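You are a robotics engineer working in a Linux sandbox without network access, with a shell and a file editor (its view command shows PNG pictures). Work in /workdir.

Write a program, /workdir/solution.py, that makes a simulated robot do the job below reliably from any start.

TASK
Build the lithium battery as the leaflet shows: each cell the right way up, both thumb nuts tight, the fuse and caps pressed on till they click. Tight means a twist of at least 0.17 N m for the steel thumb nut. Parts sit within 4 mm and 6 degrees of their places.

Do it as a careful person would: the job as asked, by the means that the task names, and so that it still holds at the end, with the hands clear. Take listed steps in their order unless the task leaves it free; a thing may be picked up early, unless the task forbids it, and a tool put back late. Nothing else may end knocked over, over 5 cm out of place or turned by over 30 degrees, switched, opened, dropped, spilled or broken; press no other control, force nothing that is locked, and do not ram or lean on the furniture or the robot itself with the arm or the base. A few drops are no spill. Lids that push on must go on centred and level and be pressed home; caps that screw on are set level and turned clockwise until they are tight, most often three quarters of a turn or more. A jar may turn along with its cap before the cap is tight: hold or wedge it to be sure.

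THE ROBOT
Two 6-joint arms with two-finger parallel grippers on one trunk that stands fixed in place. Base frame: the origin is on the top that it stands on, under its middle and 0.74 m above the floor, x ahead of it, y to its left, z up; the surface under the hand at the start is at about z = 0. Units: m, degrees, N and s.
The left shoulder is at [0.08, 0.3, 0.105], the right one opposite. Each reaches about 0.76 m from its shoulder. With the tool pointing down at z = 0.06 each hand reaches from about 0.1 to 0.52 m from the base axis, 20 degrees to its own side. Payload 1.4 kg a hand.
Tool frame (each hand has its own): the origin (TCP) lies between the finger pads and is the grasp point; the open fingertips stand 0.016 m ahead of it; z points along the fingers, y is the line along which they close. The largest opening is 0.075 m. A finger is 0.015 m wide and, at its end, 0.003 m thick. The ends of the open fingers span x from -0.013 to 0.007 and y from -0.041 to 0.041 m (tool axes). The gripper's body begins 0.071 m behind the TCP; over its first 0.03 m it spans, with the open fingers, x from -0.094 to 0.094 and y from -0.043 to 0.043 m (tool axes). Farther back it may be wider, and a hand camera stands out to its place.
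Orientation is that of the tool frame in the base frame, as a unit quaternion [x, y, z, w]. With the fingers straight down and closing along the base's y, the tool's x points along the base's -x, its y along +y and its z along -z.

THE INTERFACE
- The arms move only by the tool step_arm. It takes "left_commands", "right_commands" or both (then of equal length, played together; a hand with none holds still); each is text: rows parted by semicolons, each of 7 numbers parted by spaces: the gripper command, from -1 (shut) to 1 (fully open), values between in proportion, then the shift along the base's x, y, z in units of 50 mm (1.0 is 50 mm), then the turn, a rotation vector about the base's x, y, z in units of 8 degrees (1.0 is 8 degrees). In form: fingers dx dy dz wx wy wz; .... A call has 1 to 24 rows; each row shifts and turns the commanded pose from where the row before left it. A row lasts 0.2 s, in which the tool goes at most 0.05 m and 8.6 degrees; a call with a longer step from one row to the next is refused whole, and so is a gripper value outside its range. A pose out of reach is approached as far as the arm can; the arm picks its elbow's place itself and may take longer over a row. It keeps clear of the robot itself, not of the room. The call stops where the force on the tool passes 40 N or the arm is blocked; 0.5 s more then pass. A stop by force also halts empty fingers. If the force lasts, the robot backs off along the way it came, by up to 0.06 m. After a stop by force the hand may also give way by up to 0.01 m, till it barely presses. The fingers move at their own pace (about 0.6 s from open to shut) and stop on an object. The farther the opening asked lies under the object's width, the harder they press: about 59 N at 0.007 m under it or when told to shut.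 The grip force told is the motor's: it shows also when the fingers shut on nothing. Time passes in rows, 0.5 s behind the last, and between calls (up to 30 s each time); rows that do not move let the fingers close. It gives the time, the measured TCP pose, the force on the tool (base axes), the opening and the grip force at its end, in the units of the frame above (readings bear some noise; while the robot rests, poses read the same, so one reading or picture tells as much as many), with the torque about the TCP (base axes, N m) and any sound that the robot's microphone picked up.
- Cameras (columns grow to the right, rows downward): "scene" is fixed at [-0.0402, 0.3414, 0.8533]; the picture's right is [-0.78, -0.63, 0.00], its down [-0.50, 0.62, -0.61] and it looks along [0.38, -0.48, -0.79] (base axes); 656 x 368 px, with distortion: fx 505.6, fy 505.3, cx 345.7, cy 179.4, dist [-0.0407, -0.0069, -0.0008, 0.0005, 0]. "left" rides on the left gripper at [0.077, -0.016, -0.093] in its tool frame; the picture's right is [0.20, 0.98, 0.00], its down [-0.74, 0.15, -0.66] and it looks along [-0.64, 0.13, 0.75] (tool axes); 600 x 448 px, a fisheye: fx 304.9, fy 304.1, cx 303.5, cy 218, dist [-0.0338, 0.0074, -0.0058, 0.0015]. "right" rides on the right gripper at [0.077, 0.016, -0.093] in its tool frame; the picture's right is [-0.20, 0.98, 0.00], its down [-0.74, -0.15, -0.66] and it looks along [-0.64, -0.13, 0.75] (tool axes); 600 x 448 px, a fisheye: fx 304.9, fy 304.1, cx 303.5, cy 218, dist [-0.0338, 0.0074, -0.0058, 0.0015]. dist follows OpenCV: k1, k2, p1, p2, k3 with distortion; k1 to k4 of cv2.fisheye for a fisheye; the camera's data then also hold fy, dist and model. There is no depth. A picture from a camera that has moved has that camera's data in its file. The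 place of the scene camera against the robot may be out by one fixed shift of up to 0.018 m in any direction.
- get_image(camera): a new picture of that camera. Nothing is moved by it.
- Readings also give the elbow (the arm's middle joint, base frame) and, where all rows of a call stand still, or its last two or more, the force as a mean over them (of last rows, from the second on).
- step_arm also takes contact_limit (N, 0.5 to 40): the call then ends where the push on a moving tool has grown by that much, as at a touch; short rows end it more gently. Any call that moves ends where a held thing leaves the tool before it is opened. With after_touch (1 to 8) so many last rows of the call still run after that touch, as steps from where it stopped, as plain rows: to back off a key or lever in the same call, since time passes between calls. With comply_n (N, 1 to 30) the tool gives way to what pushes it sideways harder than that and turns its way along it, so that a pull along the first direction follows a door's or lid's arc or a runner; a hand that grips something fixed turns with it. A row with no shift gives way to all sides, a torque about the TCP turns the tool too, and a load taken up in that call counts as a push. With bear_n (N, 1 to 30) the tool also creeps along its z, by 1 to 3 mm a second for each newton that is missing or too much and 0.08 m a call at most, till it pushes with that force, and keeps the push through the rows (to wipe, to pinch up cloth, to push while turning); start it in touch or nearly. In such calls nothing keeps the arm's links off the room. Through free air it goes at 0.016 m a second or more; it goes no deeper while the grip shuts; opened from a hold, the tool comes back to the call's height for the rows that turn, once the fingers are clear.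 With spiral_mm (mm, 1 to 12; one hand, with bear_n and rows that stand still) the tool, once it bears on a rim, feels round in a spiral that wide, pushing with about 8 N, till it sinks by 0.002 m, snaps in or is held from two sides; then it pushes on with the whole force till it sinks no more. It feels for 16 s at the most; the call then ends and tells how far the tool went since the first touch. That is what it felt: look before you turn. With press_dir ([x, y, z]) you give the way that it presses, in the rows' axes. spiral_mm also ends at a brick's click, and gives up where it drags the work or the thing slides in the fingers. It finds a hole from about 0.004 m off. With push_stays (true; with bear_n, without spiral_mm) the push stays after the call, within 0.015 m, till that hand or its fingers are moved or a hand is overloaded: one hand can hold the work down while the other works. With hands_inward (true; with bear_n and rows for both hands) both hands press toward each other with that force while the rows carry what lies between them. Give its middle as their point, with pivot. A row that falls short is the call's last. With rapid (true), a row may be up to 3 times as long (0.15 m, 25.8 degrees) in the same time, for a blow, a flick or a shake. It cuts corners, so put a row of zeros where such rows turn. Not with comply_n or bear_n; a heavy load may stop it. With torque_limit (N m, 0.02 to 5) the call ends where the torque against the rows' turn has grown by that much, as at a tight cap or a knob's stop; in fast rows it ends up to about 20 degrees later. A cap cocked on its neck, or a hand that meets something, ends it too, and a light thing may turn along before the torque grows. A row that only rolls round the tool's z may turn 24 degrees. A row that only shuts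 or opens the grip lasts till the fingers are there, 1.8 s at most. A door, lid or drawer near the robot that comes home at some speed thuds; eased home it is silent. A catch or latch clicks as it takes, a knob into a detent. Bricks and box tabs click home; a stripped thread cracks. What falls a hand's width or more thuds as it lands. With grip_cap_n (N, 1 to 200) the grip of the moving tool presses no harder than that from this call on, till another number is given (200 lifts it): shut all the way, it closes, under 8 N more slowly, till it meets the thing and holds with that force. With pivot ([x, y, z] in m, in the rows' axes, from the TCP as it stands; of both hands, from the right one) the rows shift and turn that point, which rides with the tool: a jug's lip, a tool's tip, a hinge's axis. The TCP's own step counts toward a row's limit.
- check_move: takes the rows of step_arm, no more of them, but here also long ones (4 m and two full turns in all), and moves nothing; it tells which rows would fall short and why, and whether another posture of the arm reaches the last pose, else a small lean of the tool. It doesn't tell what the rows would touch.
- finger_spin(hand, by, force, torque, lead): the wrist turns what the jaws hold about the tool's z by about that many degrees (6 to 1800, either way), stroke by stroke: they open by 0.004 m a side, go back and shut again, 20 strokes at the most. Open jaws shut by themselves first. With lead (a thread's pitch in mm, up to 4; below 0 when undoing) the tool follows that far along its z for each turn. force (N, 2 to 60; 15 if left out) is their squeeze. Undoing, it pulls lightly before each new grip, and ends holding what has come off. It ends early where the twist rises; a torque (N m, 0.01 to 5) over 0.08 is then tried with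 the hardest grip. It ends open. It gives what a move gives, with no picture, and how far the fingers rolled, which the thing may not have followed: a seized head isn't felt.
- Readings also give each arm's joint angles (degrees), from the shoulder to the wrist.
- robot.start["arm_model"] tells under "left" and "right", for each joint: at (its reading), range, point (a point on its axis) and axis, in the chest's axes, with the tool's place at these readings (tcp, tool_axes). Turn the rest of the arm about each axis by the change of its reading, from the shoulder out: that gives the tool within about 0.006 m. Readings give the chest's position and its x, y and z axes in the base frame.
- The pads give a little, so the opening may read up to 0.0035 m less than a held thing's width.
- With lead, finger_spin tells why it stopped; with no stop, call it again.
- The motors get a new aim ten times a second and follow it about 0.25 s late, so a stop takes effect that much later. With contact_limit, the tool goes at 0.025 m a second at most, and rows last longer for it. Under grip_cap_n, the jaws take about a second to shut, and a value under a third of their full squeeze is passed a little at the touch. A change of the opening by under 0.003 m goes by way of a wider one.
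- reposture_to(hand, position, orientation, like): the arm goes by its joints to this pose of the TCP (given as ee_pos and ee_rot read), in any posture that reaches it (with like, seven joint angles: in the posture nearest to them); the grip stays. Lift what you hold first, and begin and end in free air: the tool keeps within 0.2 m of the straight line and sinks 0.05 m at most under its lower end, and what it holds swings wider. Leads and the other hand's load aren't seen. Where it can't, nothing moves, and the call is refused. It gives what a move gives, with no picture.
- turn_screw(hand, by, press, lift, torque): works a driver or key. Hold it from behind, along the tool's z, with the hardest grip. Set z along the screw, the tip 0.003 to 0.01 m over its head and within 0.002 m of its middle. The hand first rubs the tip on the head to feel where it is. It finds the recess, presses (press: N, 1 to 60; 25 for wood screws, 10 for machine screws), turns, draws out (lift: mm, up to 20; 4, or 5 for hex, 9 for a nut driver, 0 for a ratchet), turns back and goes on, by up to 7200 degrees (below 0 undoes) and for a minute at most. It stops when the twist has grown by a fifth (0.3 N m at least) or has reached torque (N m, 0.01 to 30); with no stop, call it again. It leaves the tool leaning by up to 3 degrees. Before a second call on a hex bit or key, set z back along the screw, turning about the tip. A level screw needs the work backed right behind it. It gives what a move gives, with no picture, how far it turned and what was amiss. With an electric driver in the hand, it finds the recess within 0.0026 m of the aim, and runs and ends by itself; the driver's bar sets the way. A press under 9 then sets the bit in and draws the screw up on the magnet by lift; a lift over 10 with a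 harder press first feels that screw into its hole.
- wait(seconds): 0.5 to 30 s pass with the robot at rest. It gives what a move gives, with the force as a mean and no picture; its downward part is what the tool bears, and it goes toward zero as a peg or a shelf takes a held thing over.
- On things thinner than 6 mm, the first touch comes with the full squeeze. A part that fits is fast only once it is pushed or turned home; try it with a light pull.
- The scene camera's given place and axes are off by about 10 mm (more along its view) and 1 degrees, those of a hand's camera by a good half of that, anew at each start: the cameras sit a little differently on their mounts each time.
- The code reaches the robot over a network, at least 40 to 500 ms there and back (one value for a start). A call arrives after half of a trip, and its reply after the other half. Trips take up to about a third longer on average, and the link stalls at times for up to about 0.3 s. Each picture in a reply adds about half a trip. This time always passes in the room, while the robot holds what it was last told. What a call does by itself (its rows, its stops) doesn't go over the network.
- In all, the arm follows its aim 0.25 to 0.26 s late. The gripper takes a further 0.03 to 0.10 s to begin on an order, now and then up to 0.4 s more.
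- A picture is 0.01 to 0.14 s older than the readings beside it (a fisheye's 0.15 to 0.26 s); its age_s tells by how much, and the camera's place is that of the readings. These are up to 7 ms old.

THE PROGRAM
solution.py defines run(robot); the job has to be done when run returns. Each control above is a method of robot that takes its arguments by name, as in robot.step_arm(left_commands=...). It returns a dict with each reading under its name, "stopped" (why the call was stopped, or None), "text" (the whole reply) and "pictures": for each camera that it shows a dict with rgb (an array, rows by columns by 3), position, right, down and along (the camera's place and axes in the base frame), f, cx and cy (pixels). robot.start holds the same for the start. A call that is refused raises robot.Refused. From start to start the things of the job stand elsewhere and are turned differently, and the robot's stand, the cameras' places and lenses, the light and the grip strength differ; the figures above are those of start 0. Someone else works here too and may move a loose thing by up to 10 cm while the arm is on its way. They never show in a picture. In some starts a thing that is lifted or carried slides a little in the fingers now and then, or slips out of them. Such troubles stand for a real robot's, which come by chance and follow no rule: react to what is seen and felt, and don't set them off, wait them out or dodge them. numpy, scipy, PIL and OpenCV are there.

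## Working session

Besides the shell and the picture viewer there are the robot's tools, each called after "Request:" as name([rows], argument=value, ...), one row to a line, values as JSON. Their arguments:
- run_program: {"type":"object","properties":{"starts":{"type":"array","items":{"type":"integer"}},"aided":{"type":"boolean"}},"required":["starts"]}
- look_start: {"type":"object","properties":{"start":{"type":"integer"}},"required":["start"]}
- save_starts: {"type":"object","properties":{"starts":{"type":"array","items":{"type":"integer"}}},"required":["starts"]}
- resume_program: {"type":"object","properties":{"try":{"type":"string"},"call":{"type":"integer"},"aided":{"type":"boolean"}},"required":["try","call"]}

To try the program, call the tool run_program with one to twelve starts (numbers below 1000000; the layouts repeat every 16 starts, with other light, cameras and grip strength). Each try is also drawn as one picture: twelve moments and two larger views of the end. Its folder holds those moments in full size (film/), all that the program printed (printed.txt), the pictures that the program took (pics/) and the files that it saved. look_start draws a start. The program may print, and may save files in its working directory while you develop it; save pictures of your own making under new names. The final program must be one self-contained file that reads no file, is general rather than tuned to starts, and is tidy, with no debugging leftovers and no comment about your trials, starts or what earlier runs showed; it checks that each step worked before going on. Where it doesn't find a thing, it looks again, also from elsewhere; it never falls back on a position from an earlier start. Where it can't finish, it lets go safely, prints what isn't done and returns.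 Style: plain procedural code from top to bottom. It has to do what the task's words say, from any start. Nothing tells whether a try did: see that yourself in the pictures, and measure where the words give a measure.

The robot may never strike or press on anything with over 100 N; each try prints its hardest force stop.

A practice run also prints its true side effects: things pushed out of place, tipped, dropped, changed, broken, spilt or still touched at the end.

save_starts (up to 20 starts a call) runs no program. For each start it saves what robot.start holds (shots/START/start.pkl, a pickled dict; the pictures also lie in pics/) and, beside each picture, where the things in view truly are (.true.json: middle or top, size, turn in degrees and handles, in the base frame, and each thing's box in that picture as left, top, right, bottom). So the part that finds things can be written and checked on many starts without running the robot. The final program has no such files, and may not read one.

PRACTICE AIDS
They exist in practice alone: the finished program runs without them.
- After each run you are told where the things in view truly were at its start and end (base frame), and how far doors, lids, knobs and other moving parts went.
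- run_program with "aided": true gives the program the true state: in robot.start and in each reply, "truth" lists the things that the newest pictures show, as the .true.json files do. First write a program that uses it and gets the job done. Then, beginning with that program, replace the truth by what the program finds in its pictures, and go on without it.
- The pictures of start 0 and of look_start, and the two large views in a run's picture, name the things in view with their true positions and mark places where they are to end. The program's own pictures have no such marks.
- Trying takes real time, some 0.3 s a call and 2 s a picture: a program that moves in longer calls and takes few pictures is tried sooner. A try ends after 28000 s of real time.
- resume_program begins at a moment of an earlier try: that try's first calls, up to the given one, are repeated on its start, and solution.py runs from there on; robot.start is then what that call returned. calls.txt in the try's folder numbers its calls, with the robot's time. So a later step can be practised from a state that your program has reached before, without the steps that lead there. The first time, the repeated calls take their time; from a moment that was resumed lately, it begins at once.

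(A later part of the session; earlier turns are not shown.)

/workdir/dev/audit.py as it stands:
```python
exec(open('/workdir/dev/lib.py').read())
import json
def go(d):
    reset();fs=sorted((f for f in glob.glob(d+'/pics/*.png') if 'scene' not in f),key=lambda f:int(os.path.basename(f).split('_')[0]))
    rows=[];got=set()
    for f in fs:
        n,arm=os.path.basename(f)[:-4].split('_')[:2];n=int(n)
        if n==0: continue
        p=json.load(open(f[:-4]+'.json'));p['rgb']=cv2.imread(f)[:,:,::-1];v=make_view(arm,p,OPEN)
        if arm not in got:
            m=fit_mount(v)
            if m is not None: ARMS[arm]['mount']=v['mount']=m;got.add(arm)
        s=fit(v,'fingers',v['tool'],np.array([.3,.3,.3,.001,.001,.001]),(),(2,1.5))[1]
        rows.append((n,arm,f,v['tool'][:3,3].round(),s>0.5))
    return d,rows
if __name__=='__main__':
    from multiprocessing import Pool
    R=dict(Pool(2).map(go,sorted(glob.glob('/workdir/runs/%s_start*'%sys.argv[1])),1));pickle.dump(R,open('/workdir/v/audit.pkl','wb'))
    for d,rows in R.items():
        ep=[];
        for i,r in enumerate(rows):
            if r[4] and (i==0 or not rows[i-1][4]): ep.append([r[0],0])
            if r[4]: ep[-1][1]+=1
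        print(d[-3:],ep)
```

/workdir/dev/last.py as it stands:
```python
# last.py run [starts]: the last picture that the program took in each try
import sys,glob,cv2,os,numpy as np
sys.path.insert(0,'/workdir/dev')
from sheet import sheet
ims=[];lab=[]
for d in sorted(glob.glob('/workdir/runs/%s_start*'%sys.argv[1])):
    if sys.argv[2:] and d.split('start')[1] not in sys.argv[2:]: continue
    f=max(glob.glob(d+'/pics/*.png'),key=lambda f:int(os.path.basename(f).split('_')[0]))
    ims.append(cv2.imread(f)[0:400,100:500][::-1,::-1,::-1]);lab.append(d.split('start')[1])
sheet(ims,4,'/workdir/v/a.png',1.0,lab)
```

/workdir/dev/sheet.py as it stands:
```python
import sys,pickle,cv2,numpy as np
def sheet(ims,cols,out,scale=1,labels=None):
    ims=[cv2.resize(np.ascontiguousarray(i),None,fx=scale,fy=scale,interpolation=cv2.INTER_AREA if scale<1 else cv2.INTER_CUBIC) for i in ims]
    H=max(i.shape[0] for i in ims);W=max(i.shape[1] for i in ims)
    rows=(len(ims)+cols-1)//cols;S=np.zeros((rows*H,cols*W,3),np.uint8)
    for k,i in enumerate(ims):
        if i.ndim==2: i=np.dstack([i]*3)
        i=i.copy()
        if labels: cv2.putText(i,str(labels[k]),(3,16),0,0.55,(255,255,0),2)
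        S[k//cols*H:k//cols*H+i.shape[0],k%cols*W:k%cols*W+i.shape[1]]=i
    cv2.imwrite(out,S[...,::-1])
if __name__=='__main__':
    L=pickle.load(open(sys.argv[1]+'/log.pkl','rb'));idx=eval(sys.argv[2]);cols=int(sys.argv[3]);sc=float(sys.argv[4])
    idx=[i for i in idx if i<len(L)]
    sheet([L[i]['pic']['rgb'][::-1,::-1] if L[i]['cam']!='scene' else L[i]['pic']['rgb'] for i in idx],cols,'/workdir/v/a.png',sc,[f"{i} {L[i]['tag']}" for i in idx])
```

Request:
run_program(starts=[162,163,164,165,166,167,168,169,170,172,173,175])

```text
start 162: the program ran to its end; ended at 2132 s after 940 calls; force stops 0; side effects: none; picture: runs/053_start162/film.png
truly, at the start (base frame, m): 
truly, at the end (base frame, m): black cell holder middle [0.347, -0.316, 0.057], turned -89.0 degrees; lithium cell middle [0.325, -0.262, 0.041], turned 57.0 degrees; lithium cell middle [0.326, -0.335, 0.041], turned -176.0 degrees; lithium cell middle [0.326, -0.37, 0.041], turned -81.0 degrees; lithium cell middle [0.371, -0.369, 0.041], turned 7.0 degrees; lithium cell middle [0.368, -0.262, 0.041], turned -27.0 degrees; lithium cell middle [0.37, -0.334, 0.041], turned -48.0 degrees; lithium cell middle [0.369, -0.298, 0.041], turned 77.0 degrees; lithium cell middle [0.324, -0.299, 0.041], turned 147.0 degrees; orange cell frame middle [0.346, -0.317, 0.08], turned -89.0 degrees; wide copper link middle [0.346, -0.317, 0.084], turned -89.0 degrees; red terminal link middle [0.345, -0.263, 0.095], turned -89.0 degrees; black terminal link middle [0.347, -0.37, 0.095], turned -89.0 degrees; grey battery cover middle [0.347, -0.315, 0.1], turned -89.0 degrees; steel thumb nut middle [0.349, -0.402, 0.108], turned -27.0 degrees; steel thumb nut middle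 [0.345, -0.23, 0.108], turned 12.0 degrees
The battery is built.

start 163: the program ran to its end; ended at 6197 s after 2941 calls; force stops 0; side effects: none; picture: runs/053_start163/film.png
truly, at the start (base frame, m): 
truly, at the end (base frame, m): black cell holder middle [0.38, -0.111, 0.057], turned 84.0 degrees; lithium cell middle [0.36, -0.09, 0.041], turned 74.0 degrees; lithium cell middle [0.363, -0.055, 0.041], turned -105.0 degrees; lithium cell middle [0.353, -0.163, 0.041], turned 74.0 degrees; lithium cell middle [0.404, -0.096, 0.041], turned -46.0 degrees; lithium cell middle [0.355, -0.127, 0.041], turned -150.0 degrees; lithium cell middle [0.407, -0.06, 0.041], turned 56.0 degrees; orange cell frame middle [0.38, -0.11, 0.08], turned 84.0 degrees; wide copper link middle [0.38, -0.109, 0.084], turned 83.0 degrees; red terminal link middle [0.374, -0.164, 0.095], turned 83.0 degrees; black terminal link middle [0.387, -0.057, 0.095], turned 84.0 degrees; grey battery cover middle [0.38, -0.11, 0.1], turned 84.0 degrees; steel thumb nut middle [0.372, -0.197, 0.108], turned -126.0 degrees; steel thumb nut middle [0.388, -0.025, 0.108], turned -131.0 degrees; yellow block fuse middle [0.4, -0.113, 0.113], turned -96.0 degrees; red terminal cap middle [0.386, -0.165, 0.111], turned -121.0 degrees
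The battery is built.

start 164: the program ran to its end; ended at 2252 s after 906 calls; force stops 0; side effects: none; picture: runs/053_start164/film.png
truly, at the start (base frame, m): black cell holder middle [0.36, -0.051, 0.057], turned -103.0 degrees; lithium cell middle [0.244, 0.105, 0.035], turned -90.0 degrees; lithium cell middle [0.341, 0.147, 0.035], turned -92.0 degrees; lithium cell middle [0.224, 0.175, 0.035], turned -92.0 degrees; lithium cell middle [0.396, 0.167, 0.035], turned -106.0 degrees; lithium cell middle [0.344, 0.237, 0.035], turned -69.0 degrees; lithium cell middle [0.408, 0.11, 0.035], turned -93.0 degrees; lithium cell middle [0.287, 0.211, 0.035], turned -73.0 degrees; lithium cell middle [0.312, 0.094, 0.035], turned -86.0 degrees; orange cell frame middle [0.234, -0.278, 0.005], turned 23.0 degrees; wide copper link middle [0.482, 0.141, 0.009], turned -2.0 degrees; red terminal link middle [0.521, 0.219, 0.019], turned -121.0 degrees; black terminal link middle [0.489, -0.166, 0.019], turned 91.0 degrees; grey battery cover middle [0.462, -0.307, 0.016], turned -102.0 degrees; steel thumb nut middle [0.19, -0.048, 0.009], turned -63.0 degrees; steel thumb nut middle [0.256, 0.045, 0.009], turned -75.0 degrees
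truly, at the end (base frame, m): black cell holder middle [0.36, -0.052, 0.057], turned -105.0 degrees; lithium cell middle [0.334, -0.064, 0.041], turned -60.0 degrees; lithium cell middle [0.352, 0.006, 0.041], turned 29.0 degrees; lithium cell middle [0.325, -0.098, 0.041], turned 179.0 degrees; lithium cell middle [0.367, -0.109, 0.041], turned -162.0 degrees; lithium cell middle [0.343, -0.029, 0.041], turned -99.0 degrees; orange cell frame middle [0.358, -0.052, 0.081], turned 75.0 degrees; black terminal link middle [0.344, -0.104, 0.095], turned -105.0 degrees; grey battery cover middle [0.359, -0.052, 0.1], turned -104.0 degrees; steel thumb nut middle [0.338, -0.135, 0.109], turned 9.0 degrees; steel thumb nut middle [0.381, 0.032, 0.108], turned -124.0 degrees; yellow block fuse middle [0.34, -0.047, 0.113], turned -105.0 degrees; red terminal cap middle [0.36, 0.004, 0.11], turned -71.0 degrees; black terminal cap middle [0.332, -0.101, 0.111], turned -96.0 degrees; orange lead middle [0.331, 0.454, 0.012]; black lead middle [0.403, 0.453, 0.011]
The battery is built.

start 165: the program ran to its end; ended at 1834 s after 842 calls; force stops 0; side effects: none; picture: runs/053_start165/film.png
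truly, at the start (base frame, m): black cell holder middle [0.343, -0.243, 0.057], turned 92.0 degrees; lithium cell middle [0.225, -0.058, 0.035], turned -112.0 degrees; lithium cell middle [0.327, -0.106, 0.035], turned -76.0 degrees; lithium cell middle [0.186, 0.003, 0.035], turned -74.0 degrees; lithium cell middle [0.368, 0.029, 0.035], turned -50.0 degrees; lithium cell middle [0.421, 0.091, 0.035], turned 91.0 degrees; lithium cell middle [0.413, -0.038, 0.035], turned -86.0 degrees; lithium cell middle [0.199, 0.085, 0.035], turned -71.0 degrees; lithium cell middle [0.288, -0.026, 0.035], turned -80.0 degrees; orange cell frame middle [0.195, -0.482, 0.005], turned -13.0 degrees; wide copper link middle [0.487, -0.001, 0.009], turned -147.0 degrees; red terminal link middle [0.46, -0.163, 0.019], turned -129.0 degrees; black terminal link middle [0.491, -0.306, 0.019], turned 138.0 degrees; grey battery cover middle [0.444, -0.472, 0.016], turned -101.0 degrees; steel thumb nut middle [0.186, -0.135, 0.009], turned -102.0 degrees; steel thumb nut middle [0.23, -0.169, 0.009], turned -81.0 degrees
truly, at the end (base frame, m): black cell holder middle [0.34, -0.245, 0.057], turned 90.0 degrees; lithium cell middle [0.318, -0.227, 0.041], turned -24.0 degrees; lithium cell middle [0.362, -0.299, 0.041], turned -33.0 degrees; lithium cell middle [0.319, -0.192, 0.041], turned 14.0 degrees; lithium cell middle [0.362, -0.191, 0.041], turned -82.0 degrees; lithium cell middle [0.317, -0.299, 0.041], turned -126.0 degrees; lithium cell middle [0.362, -0.228, 0.041], turned 78.0 degrees; lithium cell middle [0.318, -0.263, 0.041], turned -102.0 degrees; lithium cell middle [0.362, -0.263, 0.041], turned 174.0 degrees; orange cell frame middle [0.34, -0.246, 0.08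], turned 89.0 degrees; red terminal link middle [0.34, -0.301, 0.095], turned 89.0 degrees; grey battery cover middle [0.34, -0.246, 0.1], turned 89.0 degrees; steel thumb nut middle [0.341, -0.159, 0.108], turned -139.0 degrees; steel thumb nut middle [0.34, -0.331, 0.108], turned 119.0 degrees; yellow block fuse middle [0.36, -0.247, 0.113], turned 89.0 degrees; red terminal cap middle [0.352, -0.301, 0.11], turned 107.0 degrees
The battery is built.

start 166: the program ran to its end; ended at 2271 s after 1018 calls; force stops 0; side effects: none; picture: runs/053_start166/film.png
truly, at the start (base frame, m): 
truly, at the end (base frame, m): black cell holder middle [0.392, -0.135, 0.057], turned -85.0 degrees; lithium cell middle [0.365, -0.083, 0.041], turned 62.0 degrees; lithium cell middle [0.374, -0.19, 0.041], turned 141.0 degrees; lithium cell middle [0.371, -0.155, 0.041], turned 64.0 degrees; lithium cell middle [0.409, -0.079, 0.041], turned -112.0 degrees; lithium cell middle [0.368, -0.119, 0.041], turned -135.0 degrees; lithium cell middle [0.412, -0.114, 0.041], turned 41.0 degrees; orange cell frame middle [0.391, -0.134, 0.08], turned -86.0 degrees; wide copper link middle [0.391, -0.133, 0.084], turned 94.0 degrees; red terminal link middle [0.388, -0.081, 0.095], turned -86.0 degrees; grey battery cover middle [0.392, -0.134, 0.1], turned -86.0 degrees; steel thumb nut middle [0.384, -0.049, 0.108], turned -149.0 degrees; steel thumb nut middle [0.399, -0.22, 0.108], turned -35.0 degrees; yellow block fuse middle [0.372, -0.136, 0.113], turned -85.0 degrees; red terminal cap middle [0.376, -0.082, 0.111], turned 66.0 degrees; black terminal cap middle [0.384, -0.189, 0.111], turned -60.0 degrees
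The battery is built.

start 167: the program ran to its end; ended at 2067 s after 870 calls; force stops 0; side effects: none; picture: runs/053_start167/film.png
truly, at the start (base frame, m): 
truly, at the end (base frame, m): black cell holder middle [0.353, -0.238, 0.057], turned -78.0 degrees; lithium cell middle [0.335, -0.261, 0.041], turned 155.0 degrees; lithium cell middle [0.321, -0.191, 0.041], turned -95.0 degrees; lithium cell middle [0.328, -0.225, 0.041], turned -26.0 degrees; lithium cell middle [0.364, -0.181, 0.041], turned 131.0 degrees; lithium cell middle [0.343, -0.295, 0.041], turned -136.0 degrees; orange cell frame middle [0.353, -0.238, 0.08], turned -78.0 degrees; red terminal link middle [0.343, -0.186, 0.095], turned -78.0 degrees; grey battery cover middle [0.353, -0.239, 0.1], turned -79.0 degrees; steel thumb nut middle [0.371, -0.323, 0.108], turned 153.0 degrees; steel thumb nut middle [0.336, -0.154, 0.108], turned -167.0 degrees; yellow block fuse middle [0.334, -0.243, 0.113], turned 101.0 degrees; red terminal cap middle [0.331, -0.188, 0.11], turned -65.0 degrees; black terminal cap middle [0.353, -0.294, 0.111], turned 85.0 degrees; blue lead middle [0.294, 0.325, 0.007]; orange lead middle [0.331, 0.304, 0.012]
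The battery is built.

start 168: the program ran to its end; ended at 1924 s after 843 calls; force stops 0; side effects: none; picture: runs/053_start168/film.png
truly, at the start (base frame, m): 
truly, at the end (base frame, m): black cell holder middle [0.343, -0.23, 0.057], turned -94.0 degrees; lithium cell middle [0.32, -0.247, 0.041], turned -127.0 degrees; lithium cell middle [0.363, -0.249, 0.041], turned 54.0 degrees; lithium cell middle [0.317, -0.282, 0.041], turned 168.0 degrees; lithium cell middle [0.366, -0.214, 0.041], turned -79.0 degrees; lithium cell middle [0.324, -0.175, 0.041], turned -99.0 degrees; lithium cell middle [0.369, -0.178, 0.041], turned 48.0 degrees; lithium cell middle [0.322, -0.211, 0.041], turned 128.0 degrees; lithium cell middle [0.361, -0.285, 0.041], turned 11.0 degrees; orange cell frame middle [0.342, -0.23, 0.08], turned 86.0 degrees; wide copper link middle [0.343, -0.23, 0.084], turned 87.0 degrees; red terminal link middle [0.346, -0.175, 0.095], turned -94.0 degrees; black terminal link middle [0.339, -0.285, 0.095], turned -93.0 degrees; grey battery cover middle [0.343, -0.229, 0.1], turned -94.0 degrees; steel thumb nut middle [0.348, -0.144, 0.108], turned -102.0 degrees; steel thumb nut middle [0.338, -0.316, 0.108], turned 135.0 degrees
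The battery is built.

start 169: the program ran to its end; ended at 1853 s after 844 calls; force stops 0; side effects: none; picture: runs/053_start169/film.png
truly, at the start (base frame, m): 
truly, at the end (base frame, m): black cell holder middle [0.367, -0.334, 0.057], turned -97.0 degrees; lithium cell middle [0.343, -0.348, 0.041], turned -8.0 degrees; lithium cell middle [0.352, -0.278, 0.041], turned 73.0 degrees; lithium cell middle [0.338, -0.384, 0.041], turned -8.0 degrees; lithium cell middle [0.383, -0.39, 0.041], turned 92.0 degrees; lithium cell middle [0.396, -0.283, 0.041], turned 5.0 degrees; lithium cell middle [0.387, -0.355, 0.041], turned -164.0 degrees; lithium cell middle [0.348, -0.314, 0.041], turned 135.0 degrees; lithium cell middle [0.392, -0.319, 0.041], turned 121.0 degrees; orange cell frame middle [0.367, -0.334, 0.08], turned -98.0 degrees; wide copper link middle [0.366, -0.335, 0.084], turned -98.0 degrees; red terminal link middle [0.374, -0.281, 0.095], turned -99.0 degrees; black terminal link middle [0.359, -0.387, 0.095], turned -97.0 degrees; grey battery cover middle [0.368, -0.334, 0.1], turned -97.0 degrees; steel thumb nut middle [0.378, -0.248, 0.108], turned -99.0 degrees; steel thumb nut middle [0.356, -0.419, 0.108], turned 110.0 degrees
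The battery is built.

start 170: the program ran to its end; ended at 2240 s after 976 calls; force stops 0; side effects: none; picture: runs/053_start170/film.png
truly, at the start (base frame, m): black cell holder middle [0.354, -0.122, 0.057], turned -92.0 degrees; lithium cell middle [0.26, 0.051, 0.035], turned -43.0 degrees; lithium cell middle [0.348, 0.14, 0.035], turned -102.0 degrees; lithium cell middle [0.19, -0.008, 0.035], turned -76.0 degrees; lithium cell middle [0.485, 0.078, 0.035], turned -117.0 degrees; lithium cell middle [0.475, 0.172, 0.035], turned -122.0 degrees; lithium cell middle [0.404, 0.054, 0.035], turned -97.0 degrees; lithium cell middle [0.166, 0.064, 0.035], turned -84.0 degrees; lithium cell middle [0.328, 0.049, 0.035], turned -66.0 degrees; orange cell frame middle [0.226, -0.375, 0.005], turned 7.0 degrees; wide copper link middle [0.465, -0.074, 0.009], turned -1.0 degrees; red terminal link middle [0.396, 0.134, 0.019], turned 1.0 degrees; black terminal link middle [0.454, -0.216, 0.019], turned -86.0 degrees; grey battery cover middle [0.422, -0.371, 0.016], turned -93.0 degrees; steel thumb nut middle [0.186, -0.068, 0.009], turned -71.0 degrees; steel thumb nut middle [0.256, -0.047, 0.009], turned 10.0 degrees
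truly, at the end (base frame, m): black cell holder middle [0.352, -0.123, 0.057], turned -92.0 degrees; lithium cell middle [0.329, -0.141, 0.041], turned -73.0 degrees; lithium cell middle [0.371, -0.178, 0.041], turned 12.0 degrees; lithium cell middle [0.328, -0.176, 0.041], turned 137.0 degrees; lithium cell middle [0.332, -0.069, 0.041], turned 36.0 degrees; lithium cell middle [0.33, -0.104, 0.041], turned 34.0 degrees; orange cell frame middle [0.351, -0.124, 0.08], turned 87.0 degrees; wide copper link middle [0.352, -0.124, 0.084], turned 88.0 degrees; red terminal link middle [0.355, -0.071, 0.095], turned -92.0 degrees; black terminal link middle [0.348, -0.179, 0.095], turned -93.0 degrees; grey battery cover middle [0.353, -0.124, 0.1], turned -93.0 degrees; steel thumb nut middle [0.349, -0.209, 0.108], turned -111.0 degrees; steel thumb nut middle [0.356, -0.037, 0.108], turned 36.0 degrees; yellow block fuse middle [0.332, -0.123, 0.113], turned -93.0 degrees; red terminal cap middle [0.343, -0.07, 0.11], turned -76.0 degrees; black terminal cap middle [0.336, -0.178, 0.111], turned 91.0 degrees
The battery is built.

start 172: the program ran to its end; ended at 1848 s after 862 calls; force stops 0; side effects: none; picture: runs/053_start172/film.png
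truly, at the start (base frame, m): 
truly, at the end (base frame, m): black cell holder middle [0.376, -0.227, 0.057], turned -93.0 degrees; lithium cell middle [0.354, -0.245, 0.041], turned -144.0 degrees; lithium cell middle [0.358, -0.172, 0.041], turned 159.0 degrees; lithium cell middle [0.351, -0.279, 0.041], turned -139.0 degrees; lithium cell middle [0.4, -0.211, 0.041], turned -38.0 degrees; lithium cell middle [0.397, -0.246, 0.041], turned -141.0 degrees; lithium cell middle [0.402, -0.175, 0.041], turned 76.0 degrees; lithium cell middle [0.356, -0.207, 0.041], turned -39.0 degrees; lithium cell middle [0.395, -0.282, 0.041], turned -157.0 degrees; orange cell frame middle [0.376, -0.227, 0.08], turned 86.0 degrees; wide copper link middle [0.375, -0.228, 0.084], turned -93.0 degrees; red terminal link middle [0.379, -0.174, 0.095], turned -94.0 degrees; black terminal link middle [0.372, -0.281, 0.095], turned -93.0 degrees; grey battery cover middle [0.377, -0.228, 0.1], turned -93.0 degrees; steel thumb nut middle [0.381, -0.141, 0.108], turned 149.0 degrees; steel thumb nut middle [0.372, -0.313, 0.108], turned -89.0 degrees
The battery is built.

start 173: the program ran to its end; ended at 2202 s after 983 calls; force stops 0; side effects: none; picture: runs/053_start173/film.png
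truly, at the start (base frame, m): 
truly, at the end (base frame, m): black cell holder middle [0.351, -0.117, 0.057], turned -90.0 degrees; lithium cell middle [0.328, -0.062, 0.041], turned 147.0 degrees; lithium cell middle [0.328, -0.099, 0.041], turned 103.0 degrees; lithium cell middle [0.328, -0.135, 0.041], turned -83.0 degrees; lithium cell middle [0.328, -0.17, 0.041], turned 39.0 degrees; orange cell frame middle [0.35, -0.117, 0.081], turned -90.0 degrees; red terminal link middle [0.35, -0.064, 0.095], turned -90.0 degrees; black terminal link middle [0.35, -0.17, 0.095], turned -90.0 degrees; grey battery cover middle [0.35, -0.117, 0.101], turned -90.0 degrees; steel thumb nut middle [0.351, -0.203, 0.109], turned 2.0 degrees; steel thumb nut middle [0.351, -0.031, 0.108], turned 54.0 degrees; yellow block fuse middle [0.33, -0.117, 0.113], turned -89.0 degrees; red terminal cap middle [0.338, -0.064, 0.111], turned 86.0 degrees; black terminal cap middle [0.338, -0.17, 0.111], turned 50.0 degrees
The battery is built.

start 175: the program ran to its end; ended at 1897 s after 880 calls; force stops 0; side effects: none; picture: runs/053_start175/film.png
truly, at the start (base frame, m): 
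truly, at the end (base frame, m): black cell holder middle [0.363, -0.347, 0.057], turned -90.0 degrees; lithium cell middle [0.341, -0.293, 0.041], turned -173.0 degrees; lithium cell middle [0.341, -0.365, 0.041], turned 44.0 degrees; lithium cell middle [0.341, -0.328, 0.041], turned -127.0 degrees; lithium cell middle [0.385, -0.4, 0.041], turned -19.0 degrees; lithium cell middle [0.385, -0.364, 0.041], turned -35.0 degrees; lithium cell middle [0.386, -0.293, 0.041], turned 26.0 degrees; lithium cell middle [0.385, -0.328, 0.041], turned -92.0 degrees; lithium cell middle [0.341, -0.4, 0.041], turned -110.0 degrees; orange cell frame middle [0.363, -0.346, 0.08], turned -90.0 degrees; wide copper link middle [0.363, -0.346, 0.084], turned -90.0 degrees; red terminal link middle [0.363, -0.293, 0.095], turned -91.0 degrees; black terminal link middle [0.362, -0.401, 0.095], turned -90.0 degrees; grey battery cover middle [0.363, -0.346, 0.1], turned -90.0 degrees; steel thumb nut middle [0.363, -0.261, 0.108], turned -170.0 degrees; steel thumb nut middle [0.363, -0.433, 0.108], turned -3.0 degrees
The battery is built.
```

```bash
cd /workdir; export OMP_NUM_THREADS=1; cmp solution.py dev/clean_053.py && cmp solution.py runs/053_start175/solution.py && echo same; python3 dev/last.py 053; python3 - <<'E'
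import sys,glob,cv2,os
sys.path.insert(0,'/workdir/dev')
from sheet import sheet
fs=sorted((f for f in glob.glob('/workdir/runs/053_start163/pics/*.png') if 'scene' not in f),key=lambda f:int(os.path.basename(f).split('_')[0]))
fs=fs[len(fs)//30::len(fs)//30][:30]
sheet([cv2.imread(f)[::-1,::-1,::-1] for f in fs],6,'/workdir/v/b.png',0.45,[os.path.basename(f)[:-4] for f in fs])
E
```

```text
same
```

View /workdir/v/a.png

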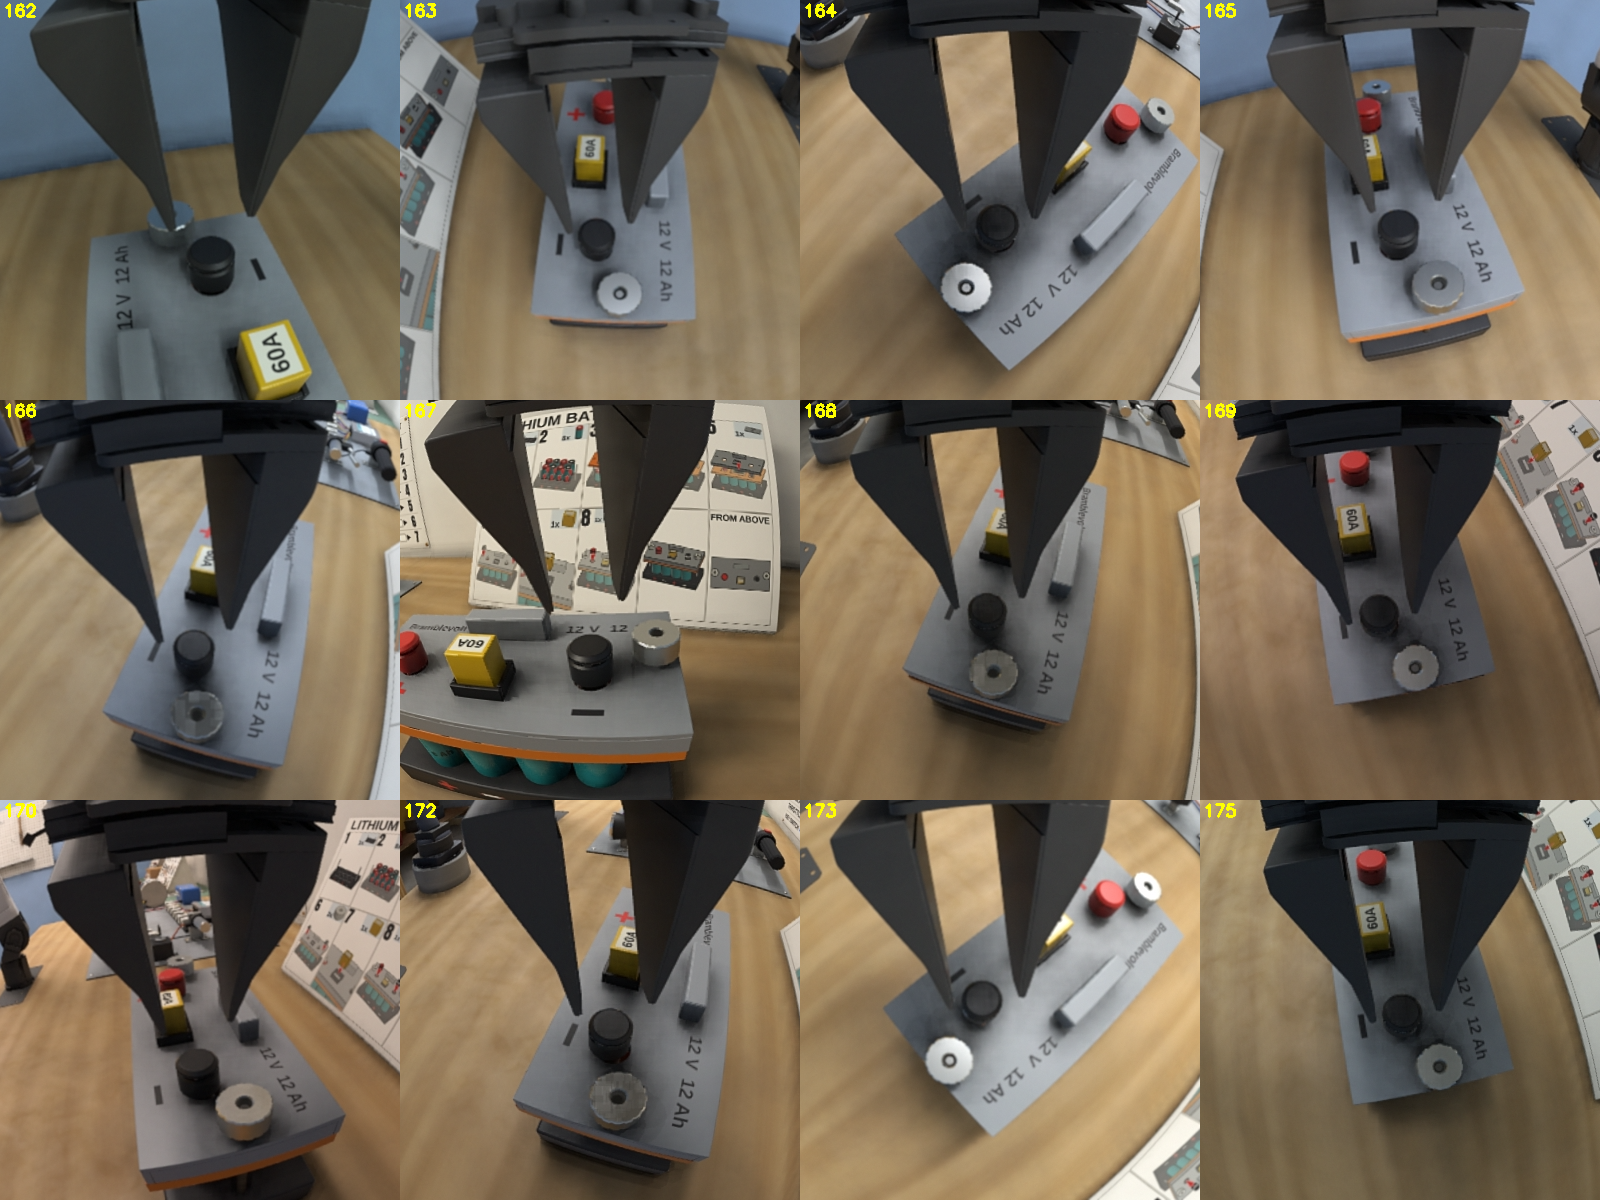

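View /workdir/v/b.png

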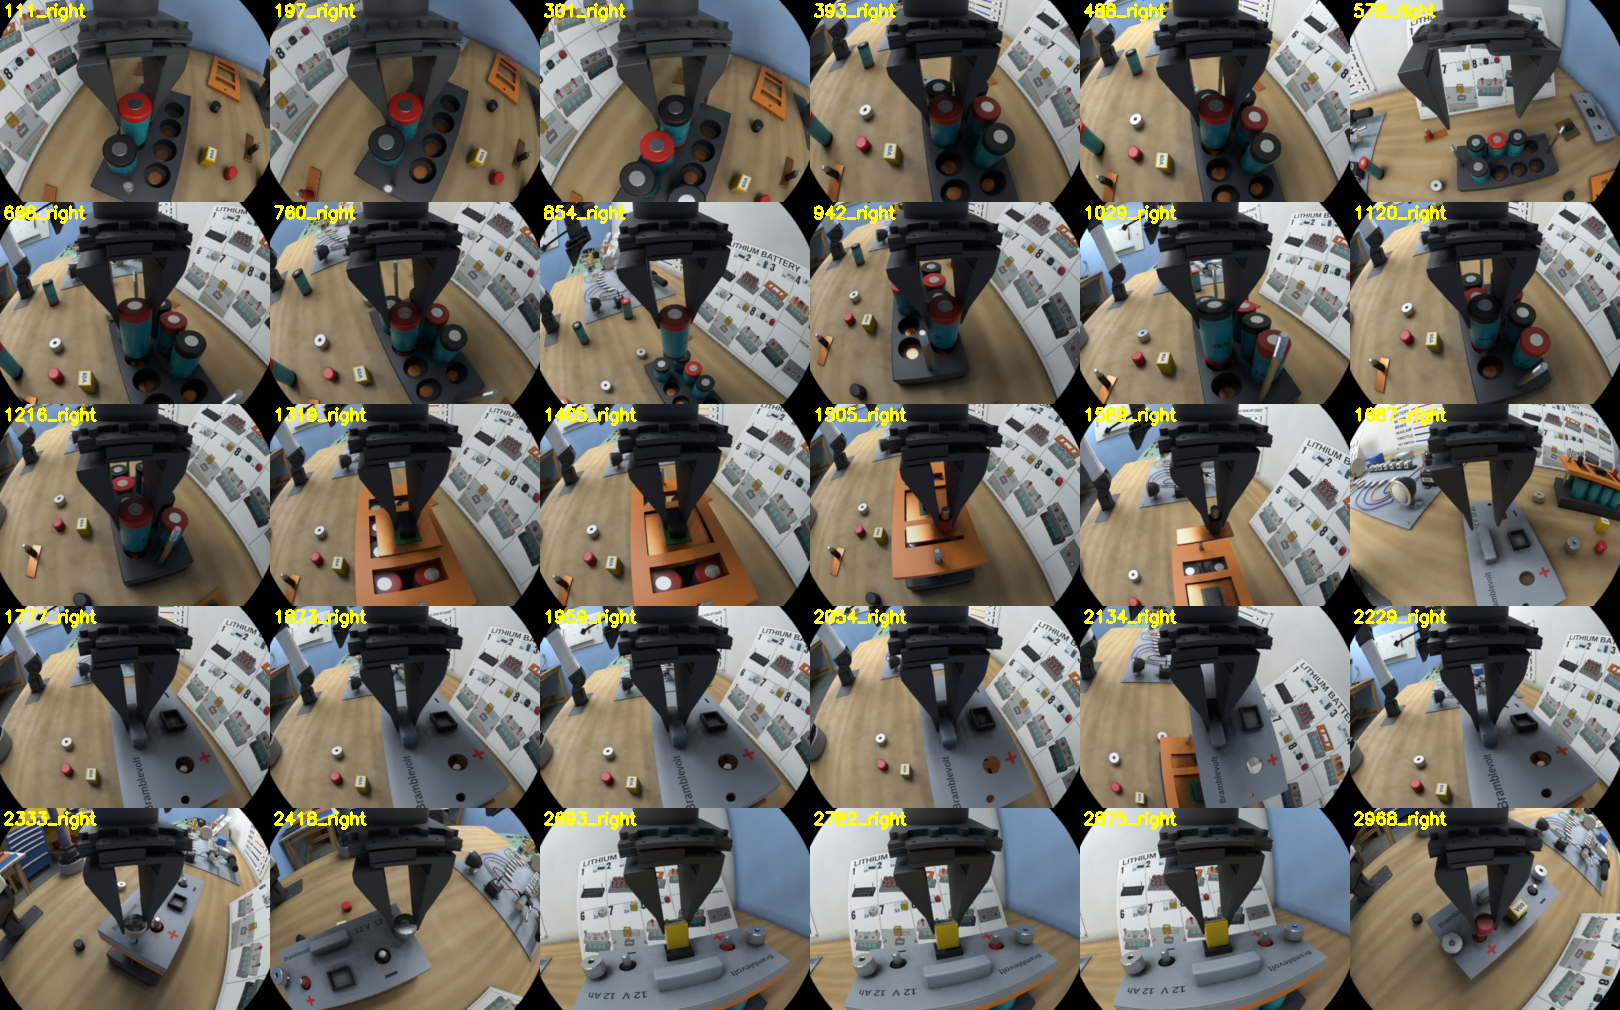

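```bash
cd /workdir; export OMP_NUM_THREADS=1; timeout 100 python3 dev/audit.py 053
```

```text
162 [[4, 13], [512, 4], [567, 2]]
163 [[4, 12], [465, 1], [578, 1], [739, 1], [808, 1], [1069, 1], [1683, 1], [1829, 1], [1981, 1], [2148, 1], [2250, 1], [2639, 1], [2655, 1], [2802, 1]]
164 [[4, 12]]
165 [[4, 13]]
166 [[4, 13], [381, 1], [566, 3], [1044, 2]]
167 [[4, 13], [102, 2], [358, 1]]
168 [[4, 14]]
169 [[4, 13], [836, 1]]
170 [[4, 13], [345, 1], [359, 1], [391, 1]]
172 [[9, 12], [365, 1]]
173 [[4, 13], [598, 1], [628, 1], [935, 1]]
175 [[4, 13], [384, 1], [509, 1]]
```

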